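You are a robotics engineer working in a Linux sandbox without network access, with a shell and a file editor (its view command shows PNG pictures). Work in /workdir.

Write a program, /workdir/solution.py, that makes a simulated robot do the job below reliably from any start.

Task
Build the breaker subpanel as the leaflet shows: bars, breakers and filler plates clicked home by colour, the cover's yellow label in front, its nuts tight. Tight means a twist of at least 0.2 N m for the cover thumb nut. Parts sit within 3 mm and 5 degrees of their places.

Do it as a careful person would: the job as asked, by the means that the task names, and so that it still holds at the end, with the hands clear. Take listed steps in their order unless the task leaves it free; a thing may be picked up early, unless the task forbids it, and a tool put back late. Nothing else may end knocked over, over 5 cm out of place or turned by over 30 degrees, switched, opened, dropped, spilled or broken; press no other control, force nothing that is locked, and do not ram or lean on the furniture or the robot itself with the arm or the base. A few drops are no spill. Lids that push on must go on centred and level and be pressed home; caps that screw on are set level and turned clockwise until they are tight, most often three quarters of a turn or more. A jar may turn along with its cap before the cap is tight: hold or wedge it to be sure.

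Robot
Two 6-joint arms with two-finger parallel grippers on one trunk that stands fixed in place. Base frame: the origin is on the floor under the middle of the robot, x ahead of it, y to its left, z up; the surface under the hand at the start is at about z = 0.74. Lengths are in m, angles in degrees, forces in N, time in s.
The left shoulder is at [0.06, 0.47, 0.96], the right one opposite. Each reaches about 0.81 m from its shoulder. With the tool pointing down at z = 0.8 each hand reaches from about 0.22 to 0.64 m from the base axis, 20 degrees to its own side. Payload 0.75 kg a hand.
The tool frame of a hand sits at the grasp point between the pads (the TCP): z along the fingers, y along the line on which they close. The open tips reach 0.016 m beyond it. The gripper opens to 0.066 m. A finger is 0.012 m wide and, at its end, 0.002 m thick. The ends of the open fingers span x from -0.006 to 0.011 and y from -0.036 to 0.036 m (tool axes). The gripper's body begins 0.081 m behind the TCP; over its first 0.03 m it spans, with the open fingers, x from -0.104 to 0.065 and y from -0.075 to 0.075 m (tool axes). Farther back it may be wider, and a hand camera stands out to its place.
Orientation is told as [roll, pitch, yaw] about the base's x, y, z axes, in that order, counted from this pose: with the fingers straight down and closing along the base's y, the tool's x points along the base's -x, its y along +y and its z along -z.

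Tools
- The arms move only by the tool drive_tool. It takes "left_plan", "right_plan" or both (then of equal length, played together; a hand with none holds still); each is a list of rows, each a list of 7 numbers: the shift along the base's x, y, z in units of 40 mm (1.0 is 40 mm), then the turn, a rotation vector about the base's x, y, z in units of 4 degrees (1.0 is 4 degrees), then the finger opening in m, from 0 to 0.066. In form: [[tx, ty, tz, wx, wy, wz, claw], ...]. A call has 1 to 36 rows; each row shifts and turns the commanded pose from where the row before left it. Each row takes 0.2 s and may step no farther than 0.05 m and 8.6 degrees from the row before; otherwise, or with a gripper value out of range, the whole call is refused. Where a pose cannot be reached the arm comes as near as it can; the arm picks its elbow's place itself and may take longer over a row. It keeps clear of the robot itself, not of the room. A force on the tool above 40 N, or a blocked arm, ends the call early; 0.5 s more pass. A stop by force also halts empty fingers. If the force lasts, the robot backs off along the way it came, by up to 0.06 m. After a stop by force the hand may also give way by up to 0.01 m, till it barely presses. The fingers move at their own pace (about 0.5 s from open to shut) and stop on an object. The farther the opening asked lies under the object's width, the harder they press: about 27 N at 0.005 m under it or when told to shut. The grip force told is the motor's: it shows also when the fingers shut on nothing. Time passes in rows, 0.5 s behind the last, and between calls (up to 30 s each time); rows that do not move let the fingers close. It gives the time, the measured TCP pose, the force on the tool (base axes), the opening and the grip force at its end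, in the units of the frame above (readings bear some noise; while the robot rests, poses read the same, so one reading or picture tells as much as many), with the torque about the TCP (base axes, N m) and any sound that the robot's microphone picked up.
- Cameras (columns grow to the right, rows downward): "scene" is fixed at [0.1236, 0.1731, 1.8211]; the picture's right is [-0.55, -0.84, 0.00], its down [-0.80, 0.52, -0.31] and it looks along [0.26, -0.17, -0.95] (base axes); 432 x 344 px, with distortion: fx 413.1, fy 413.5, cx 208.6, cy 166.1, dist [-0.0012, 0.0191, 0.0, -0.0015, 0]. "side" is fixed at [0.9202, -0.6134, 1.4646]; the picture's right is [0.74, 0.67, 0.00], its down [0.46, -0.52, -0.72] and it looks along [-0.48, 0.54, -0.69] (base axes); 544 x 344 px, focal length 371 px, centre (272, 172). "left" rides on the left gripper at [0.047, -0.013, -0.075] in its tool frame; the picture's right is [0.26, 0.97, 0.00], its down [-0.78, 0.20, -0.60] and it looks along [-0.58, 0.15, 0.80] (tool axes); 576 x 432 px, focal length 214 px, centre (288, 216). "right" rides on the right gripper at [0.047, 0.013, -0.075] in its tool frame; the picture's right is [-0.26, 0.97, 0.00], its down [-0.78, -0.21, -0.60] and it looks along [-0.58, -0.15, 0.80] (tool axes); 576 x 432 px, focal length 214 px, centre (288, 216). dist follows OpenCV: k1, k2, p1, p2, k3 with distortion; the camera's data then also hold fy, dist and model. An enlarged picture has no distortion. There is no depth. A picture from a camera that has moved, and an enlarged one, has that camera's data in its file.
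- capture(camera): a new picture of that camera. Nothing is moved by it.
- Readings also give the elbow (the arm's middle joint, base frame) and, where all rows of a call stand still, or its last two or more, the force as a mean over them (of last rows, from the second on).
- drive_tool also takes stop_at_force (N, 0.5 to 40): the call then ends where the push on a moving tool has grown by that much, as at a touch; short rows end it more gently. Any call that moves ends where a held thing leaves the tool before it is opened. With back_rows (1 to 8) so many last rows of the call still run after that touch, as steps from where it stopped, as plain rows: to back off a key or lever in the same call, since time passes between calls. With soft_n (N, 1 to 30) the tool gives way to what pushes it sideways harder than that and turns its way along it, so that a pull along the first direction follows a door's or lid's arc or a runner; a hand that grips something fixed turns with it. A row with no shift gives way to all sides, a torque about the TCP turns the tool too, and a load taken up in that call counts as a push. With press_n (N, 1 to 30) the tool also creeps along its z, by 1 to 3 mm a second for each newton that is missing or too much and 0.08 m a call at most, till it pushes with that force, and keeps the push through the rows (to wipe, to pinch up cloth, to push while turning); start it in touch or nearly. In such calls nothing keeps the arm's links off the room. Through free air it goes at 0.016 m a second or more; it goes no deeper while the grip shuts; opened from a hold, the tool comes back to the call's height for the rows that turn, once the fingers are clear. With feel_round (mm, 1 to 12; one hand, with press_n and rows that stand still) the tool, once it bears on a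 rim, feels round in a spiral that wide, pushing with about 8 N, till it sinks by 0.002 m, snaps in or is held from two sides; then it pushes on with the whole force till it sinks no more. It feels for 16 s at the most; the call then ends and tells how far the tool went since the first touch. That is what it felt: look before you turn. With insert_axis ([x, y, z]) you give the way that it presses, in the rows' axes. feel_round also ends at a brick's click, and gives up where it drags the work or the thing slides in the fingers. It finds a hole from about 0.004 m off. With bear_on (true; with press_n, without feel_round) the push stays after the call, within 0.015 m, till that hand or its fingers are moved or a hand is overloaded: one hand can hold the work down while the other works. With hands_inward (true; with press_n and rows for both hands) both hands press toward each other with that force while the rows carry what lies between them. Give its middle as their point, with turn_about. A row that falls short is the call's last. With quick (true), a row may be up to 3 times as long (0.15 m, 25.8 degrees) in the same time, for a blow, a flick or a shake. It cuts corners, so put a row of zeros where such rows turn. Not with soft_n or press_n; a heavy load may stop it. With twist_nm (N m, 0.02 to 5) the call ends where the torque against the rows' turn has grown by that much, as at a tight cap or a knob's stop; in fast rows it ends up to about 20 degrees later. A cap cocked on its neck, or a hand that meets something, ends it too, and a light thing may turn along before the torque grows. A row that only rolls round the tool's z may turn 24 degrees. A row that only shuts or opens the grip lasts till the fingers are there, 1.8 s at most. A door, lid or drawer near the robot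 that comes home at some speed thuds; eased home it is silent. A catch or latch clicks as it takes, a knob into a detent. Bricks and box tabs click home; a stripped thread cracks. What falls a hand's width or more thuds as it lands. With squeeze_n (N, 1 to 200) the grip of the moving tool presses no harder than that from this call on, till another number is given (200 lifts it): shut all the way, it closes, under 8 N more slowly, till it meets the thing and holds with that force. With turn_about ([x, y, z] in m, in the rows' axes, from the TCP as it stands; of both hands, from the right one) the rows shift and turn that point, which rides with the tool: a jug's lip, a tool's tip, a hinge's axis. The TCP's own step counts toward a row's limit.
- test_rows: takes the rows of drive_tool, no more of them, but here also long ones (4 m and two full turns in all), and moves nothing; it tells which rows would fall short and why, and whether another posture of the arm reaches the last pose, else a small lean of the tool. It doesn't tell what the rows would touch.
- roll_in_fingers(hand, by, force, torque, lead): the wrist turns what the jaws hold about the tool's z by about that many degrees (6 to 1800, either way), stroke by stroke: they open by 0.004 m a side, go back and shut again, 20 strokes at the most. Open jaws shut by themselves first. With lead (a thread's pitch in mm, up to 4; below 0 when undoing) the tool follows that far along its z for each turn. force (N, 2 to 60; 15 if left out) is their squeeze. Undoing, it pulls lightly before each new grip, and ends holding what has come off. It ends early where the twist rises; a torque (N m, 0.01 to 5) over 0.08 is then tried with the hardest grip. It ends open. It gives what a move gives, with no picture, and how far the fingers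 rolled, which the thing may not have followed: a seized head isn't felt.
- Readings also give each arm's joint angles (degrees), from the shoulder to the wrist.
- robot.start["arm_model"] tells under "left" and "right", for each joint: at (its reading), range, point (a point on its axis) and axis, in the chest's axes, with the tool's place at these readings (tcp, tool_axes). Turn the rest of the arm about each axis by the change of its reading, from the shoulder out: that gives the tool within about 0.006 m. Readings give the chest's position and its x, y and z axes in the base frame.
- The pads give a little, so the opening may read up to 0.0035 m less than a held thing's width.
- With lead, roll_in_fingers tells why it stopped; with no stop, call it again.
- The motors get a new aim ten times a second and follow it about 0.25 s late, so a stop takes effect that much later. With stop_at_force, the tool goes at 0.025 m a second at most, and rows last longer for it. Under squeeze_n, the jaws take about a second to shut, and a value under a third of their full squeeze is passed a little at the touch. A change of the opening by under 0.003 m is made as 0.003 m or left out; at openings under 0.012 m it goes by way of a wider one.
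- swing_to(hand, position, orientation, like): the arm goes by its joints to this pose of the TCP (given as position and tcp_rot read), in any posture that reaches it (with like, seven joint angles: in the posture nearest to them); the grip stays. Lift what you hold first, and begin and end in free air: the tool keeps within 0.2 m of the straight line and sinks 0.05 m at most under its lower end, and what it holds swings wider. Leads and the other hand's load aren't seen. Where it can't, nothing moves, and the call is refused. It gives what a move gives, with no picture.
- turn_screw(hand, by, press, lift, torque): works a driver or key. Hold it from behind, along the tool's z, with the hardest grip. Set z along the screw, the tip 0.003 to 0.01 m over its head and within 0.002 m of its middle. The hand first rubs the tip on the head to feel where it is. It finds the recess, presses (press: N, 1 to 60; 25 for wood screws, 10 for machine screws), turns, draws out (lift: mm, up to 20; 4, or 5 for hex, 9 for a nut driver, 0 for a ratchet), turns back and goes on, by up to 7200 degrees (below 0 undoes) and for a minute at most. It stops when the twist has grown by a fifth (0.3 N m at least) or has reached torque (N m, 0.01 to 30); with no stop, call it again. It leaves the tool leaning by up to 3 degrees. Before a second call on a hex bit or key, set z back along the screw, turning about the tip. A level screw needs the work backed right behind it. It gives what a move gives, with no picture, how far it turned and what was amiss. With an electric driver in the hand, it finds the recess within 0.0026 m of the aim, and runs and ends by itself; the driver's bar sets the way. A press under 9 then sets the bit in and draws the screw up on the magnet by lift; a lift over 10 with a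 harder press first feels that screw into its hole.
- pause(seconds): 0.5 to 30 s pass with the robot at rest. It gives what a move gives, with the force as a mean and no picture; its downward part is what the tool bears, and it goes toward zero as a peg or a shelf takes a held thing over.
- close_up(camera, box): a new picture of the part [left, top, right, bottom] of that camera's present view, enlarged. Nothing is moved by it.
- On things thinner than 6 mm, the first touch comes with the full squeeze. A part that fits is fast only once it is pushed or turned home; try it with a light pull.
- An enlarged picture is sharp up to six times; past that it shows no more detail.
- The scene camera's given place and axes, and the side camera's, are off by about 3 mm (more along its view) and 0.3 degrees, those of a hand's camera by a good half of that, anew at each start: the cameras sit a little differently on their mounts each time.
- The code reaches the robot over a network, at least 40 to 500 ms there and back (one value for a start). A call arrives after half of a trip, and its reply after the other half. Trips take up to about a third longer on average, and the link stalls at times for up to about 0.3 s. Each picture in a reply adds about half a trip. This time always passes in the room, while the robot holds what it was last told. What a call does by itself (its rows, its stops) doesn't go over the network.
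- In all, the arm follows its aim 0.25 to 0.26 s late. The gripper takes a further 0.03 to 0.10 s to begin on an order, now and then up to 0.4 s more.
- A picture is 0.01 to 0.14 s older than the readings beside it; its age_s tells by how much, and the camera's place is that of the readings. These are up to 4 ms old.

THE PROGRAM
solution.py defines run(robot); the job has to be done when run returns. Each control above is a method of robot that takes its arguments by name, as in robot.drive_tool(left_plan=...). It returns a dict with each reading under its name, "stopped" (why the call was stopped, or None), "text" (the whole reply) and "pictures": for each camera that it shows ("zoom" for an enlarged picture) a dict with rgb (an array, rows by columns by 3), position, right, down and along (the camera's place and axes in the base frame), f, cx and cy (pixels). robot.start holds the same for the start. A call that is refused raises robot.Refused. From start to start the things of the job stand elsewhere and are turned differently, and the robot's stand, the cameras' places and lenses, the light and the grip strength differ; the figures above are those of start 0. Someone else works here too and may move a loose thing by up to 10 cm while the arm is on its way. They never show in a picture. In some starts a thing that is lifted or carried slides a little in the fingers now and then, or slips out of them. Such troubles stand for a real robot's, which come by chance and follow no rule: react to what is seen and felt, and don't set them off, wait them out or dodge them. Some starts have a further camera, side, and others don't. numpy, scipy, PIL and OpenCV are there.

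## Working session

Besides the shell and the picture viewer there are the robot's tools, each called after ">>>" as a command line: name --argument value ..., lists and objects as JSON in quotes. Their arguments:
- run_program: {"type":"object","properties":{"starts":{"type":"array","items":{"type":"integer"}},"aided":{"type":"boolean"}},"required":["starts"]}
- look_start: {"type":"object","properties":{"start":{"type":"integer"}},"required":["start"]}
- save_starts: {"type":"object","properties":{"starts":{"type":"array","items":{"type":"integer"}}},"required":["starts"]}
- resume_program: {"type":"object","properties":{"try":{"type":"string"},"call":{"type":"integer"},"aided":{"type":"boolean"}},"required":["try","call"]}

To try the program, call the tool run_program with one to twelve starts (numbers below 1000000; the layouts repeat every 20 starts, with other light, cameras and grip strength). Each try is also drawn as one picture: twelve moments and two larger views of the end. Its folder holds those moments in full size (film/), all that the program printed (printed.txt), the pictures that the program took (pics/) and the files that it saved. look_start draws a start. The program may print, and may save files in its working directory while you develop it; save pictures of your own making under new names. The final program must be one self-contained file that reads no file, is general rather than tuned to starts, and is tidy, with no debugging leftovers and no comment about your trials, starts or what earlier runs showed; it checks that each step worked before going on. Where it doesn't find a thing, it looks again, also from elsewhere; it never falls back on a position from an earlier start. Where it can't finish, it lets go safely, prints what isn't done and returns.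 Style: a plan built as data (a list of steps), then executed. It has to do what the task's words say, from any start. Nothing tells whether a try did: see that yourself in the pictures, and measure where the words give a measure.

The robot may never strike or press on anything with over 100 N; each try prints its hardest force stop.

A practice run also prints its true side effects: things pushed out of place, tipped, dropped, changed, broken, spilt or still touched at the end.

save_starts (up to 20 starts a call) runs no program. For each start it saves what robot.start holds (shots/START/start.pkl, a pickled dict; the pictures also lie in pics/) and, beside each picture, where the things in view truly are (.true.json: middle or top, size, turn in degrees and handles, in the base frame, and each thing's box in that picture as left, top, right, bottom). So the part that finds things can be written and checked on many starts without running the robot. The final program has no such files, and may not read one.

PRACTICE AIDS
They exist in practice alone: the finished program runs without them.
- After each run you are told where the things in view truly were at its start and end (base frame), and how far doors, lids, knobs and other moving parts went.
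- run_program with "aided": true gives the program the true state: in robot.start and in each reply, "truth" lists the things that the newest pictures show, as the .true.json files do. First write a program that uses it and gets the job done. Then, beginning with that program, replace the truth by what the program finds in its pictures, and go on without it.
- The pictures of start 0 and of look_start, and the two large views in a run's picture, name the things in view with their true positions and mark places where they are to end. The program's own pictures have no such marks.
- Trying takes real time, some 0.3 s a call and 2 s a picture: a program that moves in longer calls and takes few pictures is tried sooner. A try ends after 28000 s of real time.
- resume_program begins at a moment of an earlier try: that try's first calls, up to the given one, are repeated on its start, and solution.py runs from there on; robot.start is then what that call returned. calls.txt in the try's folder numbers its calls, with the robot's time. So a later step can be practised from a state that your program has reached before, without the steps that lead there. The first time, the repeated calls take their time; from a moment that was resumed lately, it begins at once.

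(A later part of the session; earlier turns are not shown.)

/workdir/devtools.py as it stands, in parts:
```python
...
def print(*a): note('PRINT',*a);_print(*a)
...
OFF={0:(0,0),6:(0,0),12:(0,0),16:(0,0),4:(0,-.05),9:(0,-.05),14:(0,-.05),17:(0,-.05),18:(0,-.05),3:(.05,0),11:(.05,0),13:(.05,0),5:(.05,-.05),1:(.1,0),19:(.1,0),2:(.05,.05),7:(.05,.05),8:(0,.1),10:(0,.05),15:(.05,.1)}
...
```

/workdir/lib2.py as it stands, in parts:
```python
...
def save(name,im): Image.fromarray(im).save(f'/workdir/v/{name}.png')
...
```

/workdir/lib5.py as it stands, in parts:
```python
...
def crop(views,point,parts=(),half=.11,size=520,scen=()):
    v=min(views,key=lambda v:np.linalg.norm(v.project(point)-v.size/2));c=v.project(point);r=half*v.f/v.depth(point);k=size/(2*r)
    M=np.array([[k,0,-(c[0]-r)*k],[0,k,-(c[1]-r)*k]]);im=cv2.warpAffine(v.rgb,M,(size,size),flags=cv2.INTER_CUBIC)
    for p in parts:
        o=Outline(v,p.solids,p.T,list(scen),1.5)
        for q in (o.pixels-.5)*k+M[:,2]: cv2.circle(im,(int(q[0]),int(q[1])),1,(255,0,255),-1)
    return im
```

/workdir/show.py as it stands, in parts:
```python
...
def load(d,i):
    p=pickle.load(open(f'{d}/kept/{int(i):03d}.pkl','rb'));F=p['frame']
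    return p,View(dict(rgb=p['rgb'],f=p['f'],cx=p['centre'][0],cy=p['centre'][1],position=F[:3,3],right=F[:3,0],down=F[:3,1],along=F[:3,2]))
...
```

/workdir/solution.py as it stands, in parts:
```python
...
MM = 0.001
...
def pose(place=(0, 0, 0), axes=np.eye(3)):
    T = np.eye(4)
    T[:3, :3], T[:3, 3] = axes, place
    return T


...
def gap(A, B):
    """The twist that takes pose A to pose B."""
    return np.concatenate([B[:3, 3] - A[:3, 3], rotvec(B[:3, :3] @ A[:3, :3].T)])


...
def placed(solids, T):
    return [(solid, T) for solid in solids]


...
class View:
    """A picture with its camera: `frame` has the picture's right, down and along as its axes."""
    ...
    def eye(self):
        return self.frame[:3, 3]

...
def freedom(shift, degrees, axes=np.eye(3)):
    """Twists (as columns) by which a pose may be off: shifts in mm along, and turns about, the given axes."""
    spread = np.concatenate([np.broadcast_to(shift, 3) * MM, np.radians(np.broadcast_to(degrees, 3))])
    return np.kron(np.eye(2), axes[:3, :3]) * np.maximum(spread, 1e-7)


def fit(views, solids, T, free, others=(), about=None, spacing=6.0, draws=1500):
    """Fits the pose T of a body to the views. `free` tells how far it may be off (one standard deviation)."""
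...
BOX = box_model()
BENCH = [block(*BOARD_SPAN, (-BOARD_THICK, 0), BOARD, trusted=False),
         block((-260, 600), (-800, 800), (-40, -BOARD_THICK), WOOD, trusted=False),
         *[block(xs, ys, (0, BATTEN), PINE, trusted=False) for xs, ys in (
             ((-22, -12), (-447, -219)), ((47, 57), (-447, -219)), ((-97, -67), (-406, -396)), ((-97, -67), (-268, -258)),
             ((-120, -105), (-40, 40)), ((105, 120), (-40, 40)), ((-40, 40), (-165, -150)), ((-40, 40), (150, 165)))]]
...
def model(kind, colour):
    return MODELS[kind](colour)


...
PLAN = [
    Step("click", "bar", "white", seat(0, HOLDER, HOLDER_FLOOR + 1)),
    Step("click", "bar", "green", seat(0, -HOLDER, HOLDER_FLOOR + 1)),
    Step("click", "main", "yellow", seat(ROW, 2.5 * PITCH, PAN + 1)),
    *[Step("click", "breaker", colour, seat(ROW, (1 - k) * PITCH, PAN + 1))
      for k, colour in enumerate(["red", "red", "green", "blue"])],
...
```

View /workdir/v/e302.png

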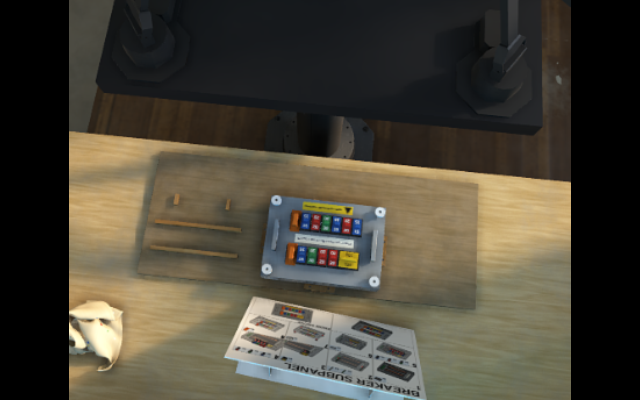

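>>> run_program --starts '[312,313,314,315,316,317,318,319]'

```text
start 312: the program ran to its end; ended at 1930 s after 980 calls; force stops 0; side effects: none; picture: runs/032_start312/film.png
truly, at the start (base frame, m): panel cover middle [0.485, -0.315, 0.773], turned -90.0 degrees; twenty amp breaker middle [0.448, 0.25, 0.786], turned -90.0 degrees; twenty amp breaker middle [0.56, 0.31, 0.786], turned -90.0 degrees; thirty amp breaker middle [0.336, 0.37, 0.786], turned -90.0 degrees; fifteen amp breaker middle [0.56, 0.19, 0.786], turned -90.0 degrees; fifteen amp breaker middle [0.549, 0.375, 0.764], turned 63.0 degrees; twenty amp breaker middle [0.336, 0.31, 0.786], turned -90.0 degrees; fifteen amp breaker middle [0.448, 0.31, 0.786], turned -90.0 degrees; thirty amp breaker middle [0.56, 0.25, 0.786], turned -90.0 degrees; twenty amp breaker middle [0.448, 0.37, 0.786], turned -90.0 degrees; fifteen amp breaker middle [0.448, 0.19, 0.786], turned -90.0 degrees; main breaker middle [0.336, 0.232, 0.786], turned -90.0 degrees; neutral bar middle [0.32, 0.105, 0.76], turned 0.0 degrees; ground bar middle [0.318, -0.009, 0.758], turned 63.0 degrees; cover thumb nut middle [0.317, -0.155, 0.759], turned -90.0 degrees; cover thumb nut middle [0.297, -0.208, 0.759], turned -81.0 degrees
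truly, at the end (base frame, m): panel cover middle [0.49, 0.003, 0.815], turned -90.0 degrees; twenty amp breaker middle [0.447, 0.056, 0.799], turned -89.0 degrees; twenty amp breaker middle [0.533, 0.031, 0.799], turned -89.0 degrees; thirty amp breaker middle [0.534, -0.022, 0.799], turned 91.0 degrees; fifteen amp breaker middle [0.447, 0.03, 0.799], turned -89.0 degrees; fifteen amp breaker middle [0.448, -0.048, 0.799], turned 90.0 degrees; twenty amp breaker middle [0.448, -0.022, 0.799], turned 91.0 degrees; fifteen amp breaker middle [0.447, 0.083, 0.799], turned -90.0 degrees; thirty amp breaker middle [0.448, 0.004, 0.799], turned -89.0 degrees; twenty amp breaker middle [0.534, 0.004, 0.799], turned 91.0 degrees; fifteen amp breaker middle [0.534, -0.048, 0.799], turned 90.0 degrees; main breaker middle [0.533, 0.07, 0.799], turned 91.0 degrees; neutral bar middle [0.49, 0.125, 0.786], turned 90.0 degrees; ground bar middle [0.491, -0.117, 0.786], turned 91.0 degrees; cover thumb nut middle [0.401, 0.138, 0.815], turned -91.0 degrees; cover thumb nut middle [0.58, -0.129, 0.815], turned -153.0 degrees

start 313: the program ran to its end; ended at 2500 s after 1130 calls; force stops 0; side effects: none; picture: runs/032_start313/film.png
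truly, at the start (base frame, m): panel cover middle [0.535, -0.315, 0.773], turned -90.0 degrees; twenty amp breaker middle [0.498, 0.25, 0.786], turned -90.0 degrees; twenty amp breaker middle [0.61, 0.31, 0.786], turned -90.0 degrees; thirty amp breaker middle [0.386, 0.37, 0.786], turned -90.0 degrees; fifteen amp breaker middle [0.602, 0.197, 0.764], turned 71.0 degrees; fifteen amp breaker middle [0.61, 0.37, 0.786], turned -90.0 degrees; twenty amp breaker middle [0.386, 0.31, 0.786], turned -90.0 degrees; fifteen amp breaker middle [0.498, 0.31, 0.786], turned -90.0 degrees; thirty amp breaker middle [0.61, 0.25, 0.786], turned -90.0 degrees; twenty amp breaker middle [0.498, 0.37, 0.786], turned -90.0 degrees; fifteen amp breaker middle [0.498, 0.19, 0.786], turned -90.0 degrees; main breaker middle [0.386, 0.232, 0.786], turned -90.0 degrees; neutral bar middle [0.368, 0.119, 0.758], turned 161.0 degrees; ground bar middle [0.37, -0.04, 0.76], turned 0.0 degrees; cover thumb nut middle [0.367, -0.155, 0.759], turned -90.0 degrees; cover thumb nut middle [0.367, -0.213, 0.759], turned -90.0 degrees
truly, at the end (base frame, m): panel cover middle [0.541, 0.005, 0.815], turned -91.0 degrees; twenty amp breaker middle [0.584, 0.005, 0.799], turned 89.0 degrees; twenty amp breaker middle [0.499, 0.058, 0.799], turned -91.0 degrees; thirty amp breaker middle [0.498, 0.006, 0.799], turned 89.0 degrees; fifteen amp breaker middle [0.498, -0.046, 0.799], turned -90.0 degrees; fifteen amp breaker middle [0.499, 0.085, 0.799], turned -90.0 degrees; twenty amp breaker middle [0.584, 0.032, 0.799], turned 90.0 degrees; fifteen amp breaker middle [0.498, 0.032, 0.799], turned -90.0 degrees; thirty amp breaker middle [0.584, -0.021, 0.799], turned -90.0 degrees; twenty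 amp breaker middle [0.498, -0.02, 0.799], turned 89.0 degrees; fifteen amp breaker middle [0.584, -0.047, 0.799], turned -91.0 degrees; main breaker middle [0.585, 0.071, 0.799], turned 90.0 degrees; neutral bar middle [0.542, 0.127, 0.786], turned -90.0 degrees; ground bar middle [0.54, -0.115, 0.786], turned -90.0 degrees; cover thumb nut middle [0.451, -0.128, 0.815], turned -165.0 degrees; cover thumb nut middle [0.453, 0.14, 0.815], turned 29.0 degrees

start 314: the program ran to its end; ended at 2258 s after 1066 calls; force stops 0; side effects: none; picture: runs/032_start314/film.png
truly, at the start (base frame, m): panel cover middle [0.485, -0.365, 0.773], turned -90.0 degrees; twenty amp breaker middle [0.448, 0.2, 0.786], turned -90.0 degrees; twenty amp breaker middle [0.557, 0.252, 0.764], turned 33.0 degrees; thirty amp breaker middle [0.336, 0.32, 0.786], turned -90.0 degrees; fifteen amp breaker middle [0.56, 0.14, 0.786], turned -90.0 degrees; fifteen amp breaker middle [0.56, 0.32, 0.786], turned -90.0 degrees; twenty amp breaker middle [0.336, 0.26, 0.786], turned -90.0 degrees; fifteen amp breaker middle [0.448, 0.26, 0.786], turned -90.0 degrees; thirty amp breaker middle [0.56, 0.2, 0.786], turned -90.0 degrees; twenty amp breaker middle [0.448, 0.32, 0.786], turned -90.0 degrees; fifteen amp breaker middle [0.448, 0.14, 0.786], turned -90.0 degrees; main breaker middle [0.332, 0.189, 0.778], turned 13.0 degrees; neutral bar middle [0.32, 0.055, 0.76], turned 0.0 degrees; ground bar middle [0.32, -0.09, 0.76], turned 0.0 degrees; cover thumb nut middle [0.317, -0.205, 0.759], turned -90.0 degrees; cover thumb nut middle [0.317, -0.263, 0.759], turned -90.0 degrees
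truly, at the end (base frame, m): panel cover middle [0.49, -0.044, 0.815], turned -90.0 degrees; twenty amp breaker middle [0.534, -0.045, 0.798], turned 89.0 degrees; twenty amp breaker middle [0.447, -0.07, 0.799], turned -90.0 degrees; thirty amp breaker middle [0.447, -0.044, 0.799], turned 90.0 degrees; fifteen amp breaker middle [0.448, -0.018, 0.799], turned -91.0 degrees; fifteen amp breaker middle [0.448, 0.035, 0.799], turned -90.0 degrees; twenty amp breaker middle [0.534, -0.018, 0.799], turned 91.0 degrees; fifteen amp breaker middle [0.447, -0.096, 0.799], turned 90.0 degrees; thirty amp breaker middle [0.533, -0.071, 0.799], turned 89.0 degrees; twenty amp breaker middle [0.448, 0.008, 0.799], turned 90.0 degrees; fifteen amp breaker middle [0.533, -0.097, 0.799], turned 89.0 degrees; main breaker middle [0.534, 0.021, 0.799], turned 89.0 degrees; neutral bar middle [0.491, 0.077, 0.786], turned 90.0 degrees; ground bar middle [0.49, -0.165, 0.786], turned -90.0 degrees; cover thumb nut middle [0.402, 0.09, 0.815], turned 173.0 degrees; cover thumb nut middle [0.579, -0.179, 0.815], turned -161.0 degrees
green breaker: the fingers have missed it

start 315: the program ran to its end; ended at 2170 s after 1174 calls; force stops 0; side effects: none; picture: runs/032_start315/film.png
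truly, at the start (base frame, m): panel cover middle [0.535, -0.215, 0.773], turned -90.0 degrees; twenty amp breaker middle [0.498, 0.35, 0.786], turned -90.0 degrees; twenty amp breaker middle [0.61, 0.41, 0.786], turned -90.0 degrees; thirty amp breaker middle [0.386, 0.47, 0.786], turned -90.0 degrees; fifteen amp breaker middle [0.61, 0.29, 0.786], turned -90.0 degrees; fifteen amp breaker middle [0.61, 0.47, 0.786], turned -90.0 degrees; twenty amp breaker middle [0.386, 0.41, 0.786], turned -90.0 degrees; fifteen amp breaker middle [0.498, 0.41, 0.786], turned -90.0 degrees; thirty amp breaker middle [0.61, 0.35, 0.786], turned -90.0 degrees; twenty amp breaker middle [0.498, 0.47, 0.786], turned -90.0 degrees; fifteen amp breaker middle [0.498, 0.29, 0.786], turned -90.0 degrees; main breaker middle [0.386, 0.332, 0.786], turned -90.0 degrees; neutral bar middle [0.354, 0.242, 0.758], turned -170.0 degrees; ground bar middle [0.37, 0.06, 0.76], turned 0.0 degrees; cover thumb nut middle [0.367, -0.055, 0.759], turned -90.0 degrees; cover thumb nut middle [0.367, -0.113, 0.759], turned -90.0 degrees
truly, at the end (base frame, m): panel cover middle [0.54, 0.106, 0.815], turned -90.0 degrees; twenty amp breaker middle [0.583, 0.106, 0.799], turned 90.0 degrees; twenty amp breaker middle [0.583, 0.132, 0.799], turned -90.0 degrees; thirty amp breaker middle [0.497, 0.106, 0.799], turned -90.0 degrees; fifteen amp breaker middle [0.583, 0.053, 0.799], turned -90.0 degrees; fifteen amp breaker middle [0.497, 0.132, 0.799], turned -91.0 degrees; twenty amp breaker middle [0.497, 0.08, 0.799], turned -90.0 degrees; fifteen amp breaker middle [0.497, 0.185, 0.799], turned -90.0 degrees; thirty amp breaker middle [0.583, 0.079, 0.799], turned -90.0 degrees; twenty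 amp breaker middle [0.497, 0.158, 0.799], turned -90.0 degrees; fifteen amp breaker middle [0.497, 0.054, 0.799], turned -90.0 degrees; main breaker middle [0.583, 0.171, 0.799], turned -89.0 degrees; neutral bar middle [0.54, 0.227, 0.786], turned -90.0 degrees; ground bar middle [0.54, -0.015, 0.786], turned -90.0 degrees; cover thumb nut middle [0.451, 0.24, 0.815], turned -73.0 degrees; cover thumb nut middle [0.629, -0.028, 0.815], turned -13.0 degrees

start 316: the program ran to its end; ended at 1845 s after 943 calls; force stops 0; side effects: none; picture: runs/032_start316/film.png
truly, at the start (base frame, m): panel cover middle [0.485, -0.315, 0.773], turned -90.0 degrees; twenty amp breaker middle [0.448, 0.25, 0.786], turned -90.0 degrees; twenty amp breaker middle [0.56, 0.31, 0.786], turned -90.0 degrees; thirty amp breaker middle [0.336, 0.37, 0.786], turned -90.0 degrees; fifteen amp breaker middle [0.56, 0.19, 0.786], turned -90.0 degrees; fifteen amp breaker middle [0.56, 0.37, 0.786], turned -90.0 degrees; twenty amp breaker middle [0.336, 0.31, 0.786], turned -90.0 degrees; fifteen amp breaker middle [0.448, 0.31, 0.786], turned -90.0 degrees; thirty amp breaker middle [0.56, 0.25, 0.786], turned -90.0 degrees; twenty amp breaker middle [0.448, 0.37, 0.786], turned -90.0 degrees; fifteen amp breaker middle [0.448, 0.19, 0.786], turned -90.0 degrees; main breaker middle [0.336, 0.232, 0.786], turned -90.0 degrees; neutral bar middle [0.32, 0.105, 0.76], turned 0.0 degrees; ground bar middle [0.32, -0.04, 0.76], turned 0.0 degrees; cover thumb nut middle [0.301, -0.144, 0.759], turned 142.0 degrees; cover thumb nut middle [0.317, -0.213, 0.759], turned -90.0 degrees
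truly, at the end (base frame, m): panel cover middle [0.492, 0.005, 0.815], turned -91.0 degrees; twenty amp breaker middle [0.449, 0.057, 0.799], turned -90.0 degrees; twenty amp breaker middle [0.535, 0.03, 0.799], turned -90.0 degrees; thirty amp breaker middle [0.534, -0.022, 0.799], turned 90.0 degrees; fifteen amp breaker middle [0.448, -0.047, 0.799], turned -90.0 degrees; fifteen amp breaker middle [0.449, 0.084, 0.799], turned -91.0 degrees; twenty amp breaker middle [0.448, -0.021, 0.799], turned 89.0 degrees; fifteen amp breaker middle [0.449, 0.031, 0.799], turned -91.0 degrees; thirty amp breaker middle [0.448, 0.005, 0.799], turned -91.0 degrees; twenty amp breaker middle [0.534, 0.004, 0.799], turned 90.0 degrees; fifteen amp breaker middle [0.534, -0.048, 0.799], turned 89.0 degrees; main breaker middle [0.535, 0.069, 0.799], turned -90.0 degrees; neutral bar middle [0.493, 0.125, 0.786], turned 90.0 degrees; ground bar middle [0.49, -0.117, 0.786], turned -91.0 degrees; cover thumb nut middle [0.404, 0.14, 0.815], turned -173.0 degrees; cover thumb nut middle [0.401, -0.128, 0.815], turned -106.0 degrees

start 317: the program ran to its end; ended at 2416 s after 1206 calls; force stops 0; side effects: none; picture: runs/032_start317/film.png
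truly, at the start (base frame, m): panel cover middle [0.485, -0.365, 0.773], turned -90.0 degrees; twenty amp breaker middle [0.448, 0.2, 0.786], turned -90.0 degrees; twenty amp breaker middle [0.56, 0.26, 0.786], turned -90.0 degrees; thirty amp breaker middle [0.336, 0.32, 0.786], turned -90.0 degrees; fifteen amp breaker middle [0.56, 0.14, 0.786], turned -90.0 degrees; fifteen amp breaker middle [0.56, 0.32, 0.786], turned -90.0 degrees; twenty amp breaker middle [0.336, 0.26, 0.786], turned -90.0 degrees; fifteen amp breaker middle [0.448, 0.26, 0.786], turned -90.0 degrees; thirty amp breaker middle [0.56, 0.2, 0.786], turned -90.0 degrees; twenty amp breaker middle [0.445, 0.314, 0.764], turned 19.0 degrees; fifteen amp breaker middle [0.448, 0.14, 0.786], turned -90.0 degrees; main breaker middle [0.336, 0.182, 0.786], turned -90.0 degrees; neutral bar middle [0.32, 0.055, 0.76], turned 0.0 degrees; ground bar middle [0.32, -0.09, 0.76], turned 0.0 degrees; cover thumb nut middle [0.317, -0.205, 0.759], turned -90.0 degrees; cover thumb nut middle [0.304, -0.262, 0.759], turned 19.0 degrees
truly, at the end (base frame, m): panel cover middle [0.491, -0.047, 0.815], turned -90.0 degrees; twenty amp breaker middle [0.535, -0.046, 0.799], turned 88.0 degrees; twenty amp breaker middle [0.449, 0.006, 0.799], turned -90.0 degrees; thirty amp breaker middle [0.449, -0.046, 0.799], turned 90.0 degrees; fifteen amp breaker middle [0.449, -0.02, 0.799], turned -90.0 degrees; fifteen amp breaker middle [0.449, 0.033, 0.799], turned -89.0 degrees; twenty amp breaker middle [0.535, -0.02, 0.799], turned 90.0 degrees; fifteen amp breaker middle [0.449, -0.098, 0.799], turned 90.0 degrees; thirty amp breaker middle [0.535, -0.072, 0.799], turned 90.0 degrees; twenty amp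 breaker middle [0.449, -0.072, 0.799], turned -90.0 degrees; fifteen amp breaker middle [0.535, -0.099, 0.799], turned 90.0 degrees; main breaker middle [0.535, 0.019, 0.799], turned 90.0 degrees; neutral bar middle [0.493, 0.075, 0.786], turned 90.0 degrees; cover thumb nut middle [0.404, 0.088, 0.815], turned 0.0 degrees; cover thumb nut middle [0.581, -0.18, 0.815], turned -52.0 degrees; cover thumb nut middle [0.403, -0.18, 0.815], turned -92.0 degrees
green bar: it has slipped out
red breaker: the fingers do not get to it
orange filler: it does not click home

start 318: the program ran to its end; ended at 2165 s after 1096 calls; force stops 0; side effects: none; picture: runs/032_start318/film.png
truly, at the start (base frame, m): panel cover middle [0.485, -0.365, 0.773], turned -90.0 degrees; twenty amp breaker middle [0.448, 0.2, 0.786], turned -90.0 degrees; twenty amp breaker middle [0.56, 0.26, 0.786], turned -90.0 degrees; thirty amp breaker middle [0.336, 0.32, 0.786], turned -90.0 degrees; fifteen amp breaker middle [0.56, 0.14, 0.786], turned -90.0 degrees; fifteen amp breaker middle [0.568, 0.307, 0.764], turned 23.0 degrees; twenty amp breaker middle [0.348, 0.271, 0.786], turned -72.0 degrees; fifteen amp breaker middle [0.448, 0.26, 0.786], turned -90.0 degrees; thirty amp breaker middle [0.56, 0.2, 0.786], turned -90.0 degrees; twenty amp breaker middle [0.448, 0.32, 0.786], turned -90.0 degrees; fifteen amp breaker middle [0.448, 0.14, 0.786], turned -90.0 degrees; main breaker middle [0.323, 0.193, 0.778], turned 14.0 degrees; neutral bar middle [0.324, 0.082, 0.758], turned 27.0 degrees; ground bar middle [0.32, -0.09, 0.76], turned 0.0 degrees; cover thumb nut middle [0.334, -0.214, 0.759], turned -3.0 degrees; cover thumb nut middle [0.317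, -0.263, 0.759], turned -90.0 degrees
truly, at the end (base frame, m): panel cover middle [0.491, -0.046, 0.815], turned -90.0 degrees; twenty amp breaker middle [0.534, -0.046, 0.799], turned 90.0 degrees; twenty amp breaker middle [0.448, 0.006, 0.799], turned -89.0 degrees; thirty amp breaker middle [0.448, -0.046, 0.799], turned 89.0 degrees; fifteen amp breaker middle [0.449, 0.033, 0.799], turned -90.0 degrees; fifteen amp breaker middle [0.448, -0.098, 0.799], turned 89.0 degrees; twenty amp breaker middle [0.534, -0.02, 0.799], turned 90.0 degrees; fifteen amp breaker middle [0.448, -0.02, 0.799], turned -90.0 degrees; thirty amp breaker middle [0.534, -0.072, 0.799], turned 90.0 degrees; twenty amp breaker middle [0.448, -0.072, 0.799], turned 89.0 degrees; fifteen amp breaker middle [0.534, -0.098, 0.799], turned 90.0 degrees; main breaker middle [0.535, 0.019, 0.799], turned 89.0 degrees; neutral bar middle [0.492, 0.075, 0.786], turned 90.0 degrees; ground bar middle [0.491, -0.167, 0.786], turned -90.0 degrees; cover thumb nut middle [0.403, 0.088, 0.815], turned 91.0 degrees; cover thumb nut middle [0.58, -0.18, 0.815], turned -135.0 degrees
white bar: it does not click home

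start 319: the program ran to its end; ended at 2643 s after 1293 calls; force stops 0; side effects: none; picture: runs/032_start319/film.png
truly, at the start (base frame, m): panel cover middle [0.585, -0.315, 0.773], turned -90.0 degrees; twenty amp breaker middle [0.548, 0.25, 0.786], turned -90.0 degrees; twenty amp breaker middle [0.66, 0.31, 0.786], turned -90.0 degrees; thirty amp breaker middle [0.436, 0.37, 0.786], turned -90.0 degrees; fifteen amp breaker middle [0.66, 0.19, 0.786], turned -90.0 degrees; fifteen amp breaker middle [0.66, 0.37, 0.786], turned -90.0 degrees; twenty amp breaker middle [0.436, 0.31, 0.786], turned -90.0 degrees; fifteen amp breaker middle [0.548, 0.31, 0.786], turned -90.0 degrees; thirty amp breaker middle [0.66, 0.25, 0.786], turned -90.0 degrees; twenty amp breaker middle [0.548, 0.37, 0.786], turned -90.0 degrees; fifteen amp breaker middle [0.527, 0.204, 0.764], turned 98.0 degrees; main breaker middle [0.413, 0.215, 0.778], turned 25.0 degrees; neutral bar middle [0.403, 0.11, 0.758], turned 40.0 degrees; ground bar middle [0.42, -0.04, 0.76], turned 0.0 degrees; cover thumb nut middle [0.4, -0.138, 0.759], turned -129.0 degrees; cover thumb nut middle [0.417, -0.213, 0.759], turned -90.0 degrees
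truly, at the end (base frame, m): panel cover middle [0.59, 0.004, 0.815], turned -91.0 degrees; twenty amp breaker middle [0.634, 0.004, 0.799], turned 88.0 degrees; twenty amp breaker middle [0.549, 0.058, 0.799], turned -91.0 degrees; thirty amp breaker middle [0.548, 0.005, 0.799], turned 90.0 degrees; fifteen amp breaker middle [0.633, -0.048, 0.799], turned -92.0 degrees; fifteen amp breaker middle [0.549, 0.084, 0.799], turned -91.0 degrees; twenty amp breaker middle [0.634, 0.03, 0.799], turned -90.0 degrees; fifteen amp breaker middle [0.548, 0.032, 0.799], turned -90.0 degrees; thirty amp breaker middle [0.633, -0.022, 0.799], turned -92.0 degrees; twenty amp breaker middle [0.547, -0.021, 0.799], turned -91.0 degrees; fifteen amp breaker middle [0.547, -0.047, 0.799], turned -91.0 degrees; main breaker middle [0.635, 0.07, 0.799], turned -90.0 degrees; neutral bar middle [0.592, 0.126, 0.786], turned -90.0 degrees; cover thumb nut middle [0.5, -0.128, 0.815], turned -154.0 degrees; cover thumb nut middle [0.504, 0.14, 0.815], turned -88.0 degrees; cover thumb nut middle [0.678, -0.131, 0.815], turned 148.0 degrees
```

```bash
cd /workdir; md5sum solution.py runs/032_start319/solution.py; cat runs/032*/printed.txt | sort | uniq -c; python3 - <<'E'
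import glob,numpy as np
from PIL import Image,ImageDraw
ims=[]
for d in sorted(glob.glob('runs/032*')):
    im=Image.open(sorted(glob.glob(d+'/film/*.png'))[-1]).convert('RGB');a=np.asarray(im).astype(int)
    m=(a[...,0]>a[...,1]+80)&(a[...,0]>a[...,2]+80)&(abs(a[...,1]-a[...,2])<25);v,u=np.median(np.argwhere(m),0)
    c=im.crop((int(u-102),int(v-90),int(u+102),int(v+90))).resize((425,375),Image.LANCZOS);ImageDraw.Draw(c).text((4,4),d[-3:],fill='white');ims.append(c)
M=Image.new('RGB',(425*4,750))
for i,c in enumerate(ims): M.paste(c,(425*(i%4),375*(i//4)))
M.save('v/m.png')
E
```

```text
b2fcb8276e172cecf5bb81e599fc72f5  solution.py
b2fcb8276e172cecf5bb81e599fc72f5  runs/032_start319/solution.py
      1 green bar: it has slipped out
      1 green breaker: the fingers have missed it
      1 orange filler: it does not click home
      1 red breaker: the fingers do not get to it
      1 white bar: it does not click home
```

View /workdir/v/m.png

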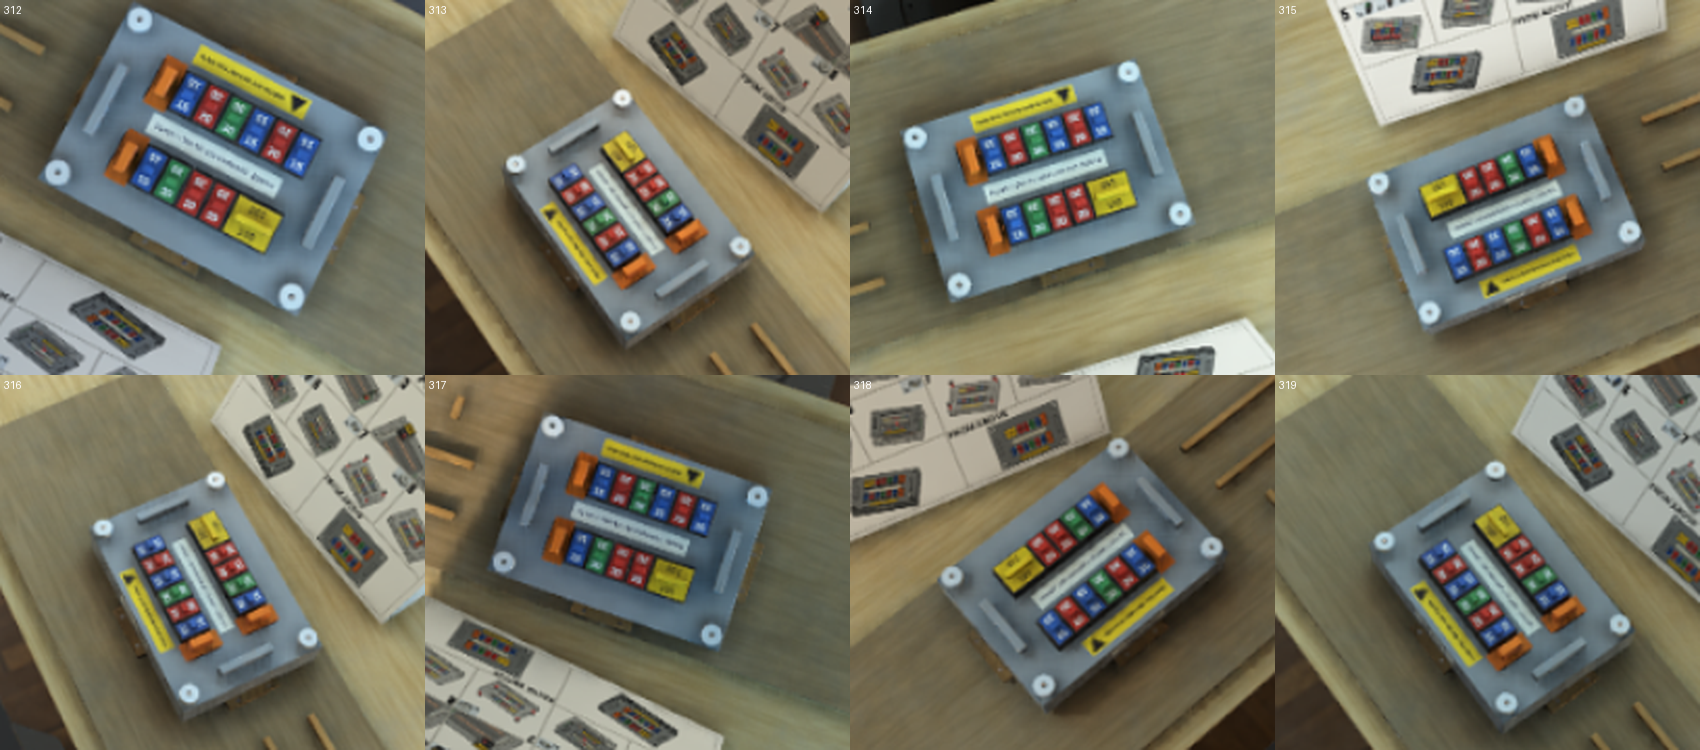

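```bash
cd /workdir; cat > t57.py <<'E'
import glob,json,os,numpy as np,cv2
from PIL import Image,ImageDraw
exec(open('solution.py').read())
exec([l for l in open('devtools.py') if l.startswith('OFF=')][0])
ims=[]
for d in ('031_start303','031_start309','032_start317','032_start319'):
    o=OFF[int(d[-3:])%20];K=np.array([.49+o[0],.005+o[1],.752]);T={int(l.split()[0]):float(l.split()[1]) for l in open('runs/%s/calls.txt'%d) if l[0].isdigit()}
    C=[]
    for f in glob.glob('runs/%s/pics/*_right.json'%d):
        n=int(os.path.basename(f).split('_')[0]);j=json.load(open(f));p=np.array(j['position'])-K
        if n in T and 400<T[n]<760 and abs(p[0])<.16 and -.2<p[1]<0 and p[2]<.24: C.append((n,f,j))
    best=None
    for n,f,j in sorted(C,key=lambda c:c[0])[:4]:
        j=dict(j);j['rgb']=np.asarray(Image.open(f[:-4]+'png').convert('RGB'))
        for k,a in (('f','focal'),):j.setdefault('f',214)
        j.setdefault('cx',288);j.setdefault('cy',216)
        v=View(j,pose(-K));box=fit([v],BOX,np.eye(4),freedom(10,3),placed(BENCH,np.eye(4)),v.eye+v.frame[:3,2]*.15);box=fit([v],BOX,box.T,freedom(2,.5),placed(BENCH,box.T))
        goal=box.T@PLAN[1].place;b=fit([v],model('bar','green'),goal,freedom(2,2),placed(BOX+BENCH,box.T),None,4)
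        g=gap(goal,b.T)
        if best is None or b.count*box.share>best[0]: best=(b.count*box.share,f,box.share,b.share,b.count,g)
    print(d,os.path.basename(best[1]),'box %.2f bar %.2f n %d'%best[2:5],np.round(best[5][:3]/MM,1),np.round(np.degrees(best[5][3:]),1))
    im=Image.open(best[1][:-4]+'png').convert('RGB');ImageDraw.Draw(im).text((4,4),d,fill='white');ims.append(im)
M=Image.new('RGB',(1152,864))
for i,c in enumerate(ims): M.paste(c,(576*(i%2),432*(i//2)))
M.save('v/m.png')
E
python3 t57.py
```

```text
031_start303 251_right.json box 0.39 bar 0.54 n 23 [ 0.1 -0.4 -0.4] [-0.1  0.9 -0.1]
031_start309 288_right.json box 0.40 bar 0.50 n 76 [-0.4  0.3  0.3] [-1.2  0.5 -0.4]
032_start317 276_right.json box 0.34 bar 0.43 n 73 [-0.3  0.6 -0.2] [-0.3  0.5 -0.5]
032_start319 361_right.json box 0.32 bar 0.54 n 20 [-0.3 -0.3 -0.5] [0.1 0.6 0.2]
```

View /workdir/v/m.png

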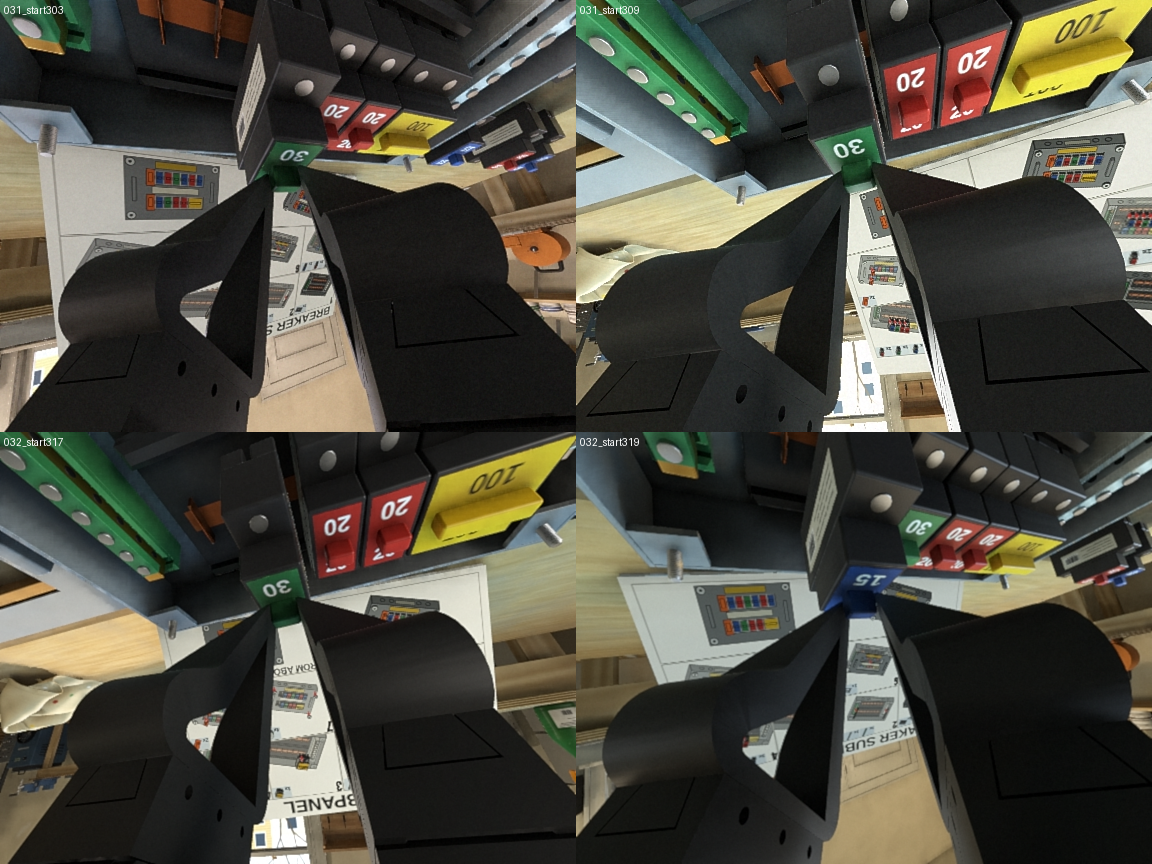

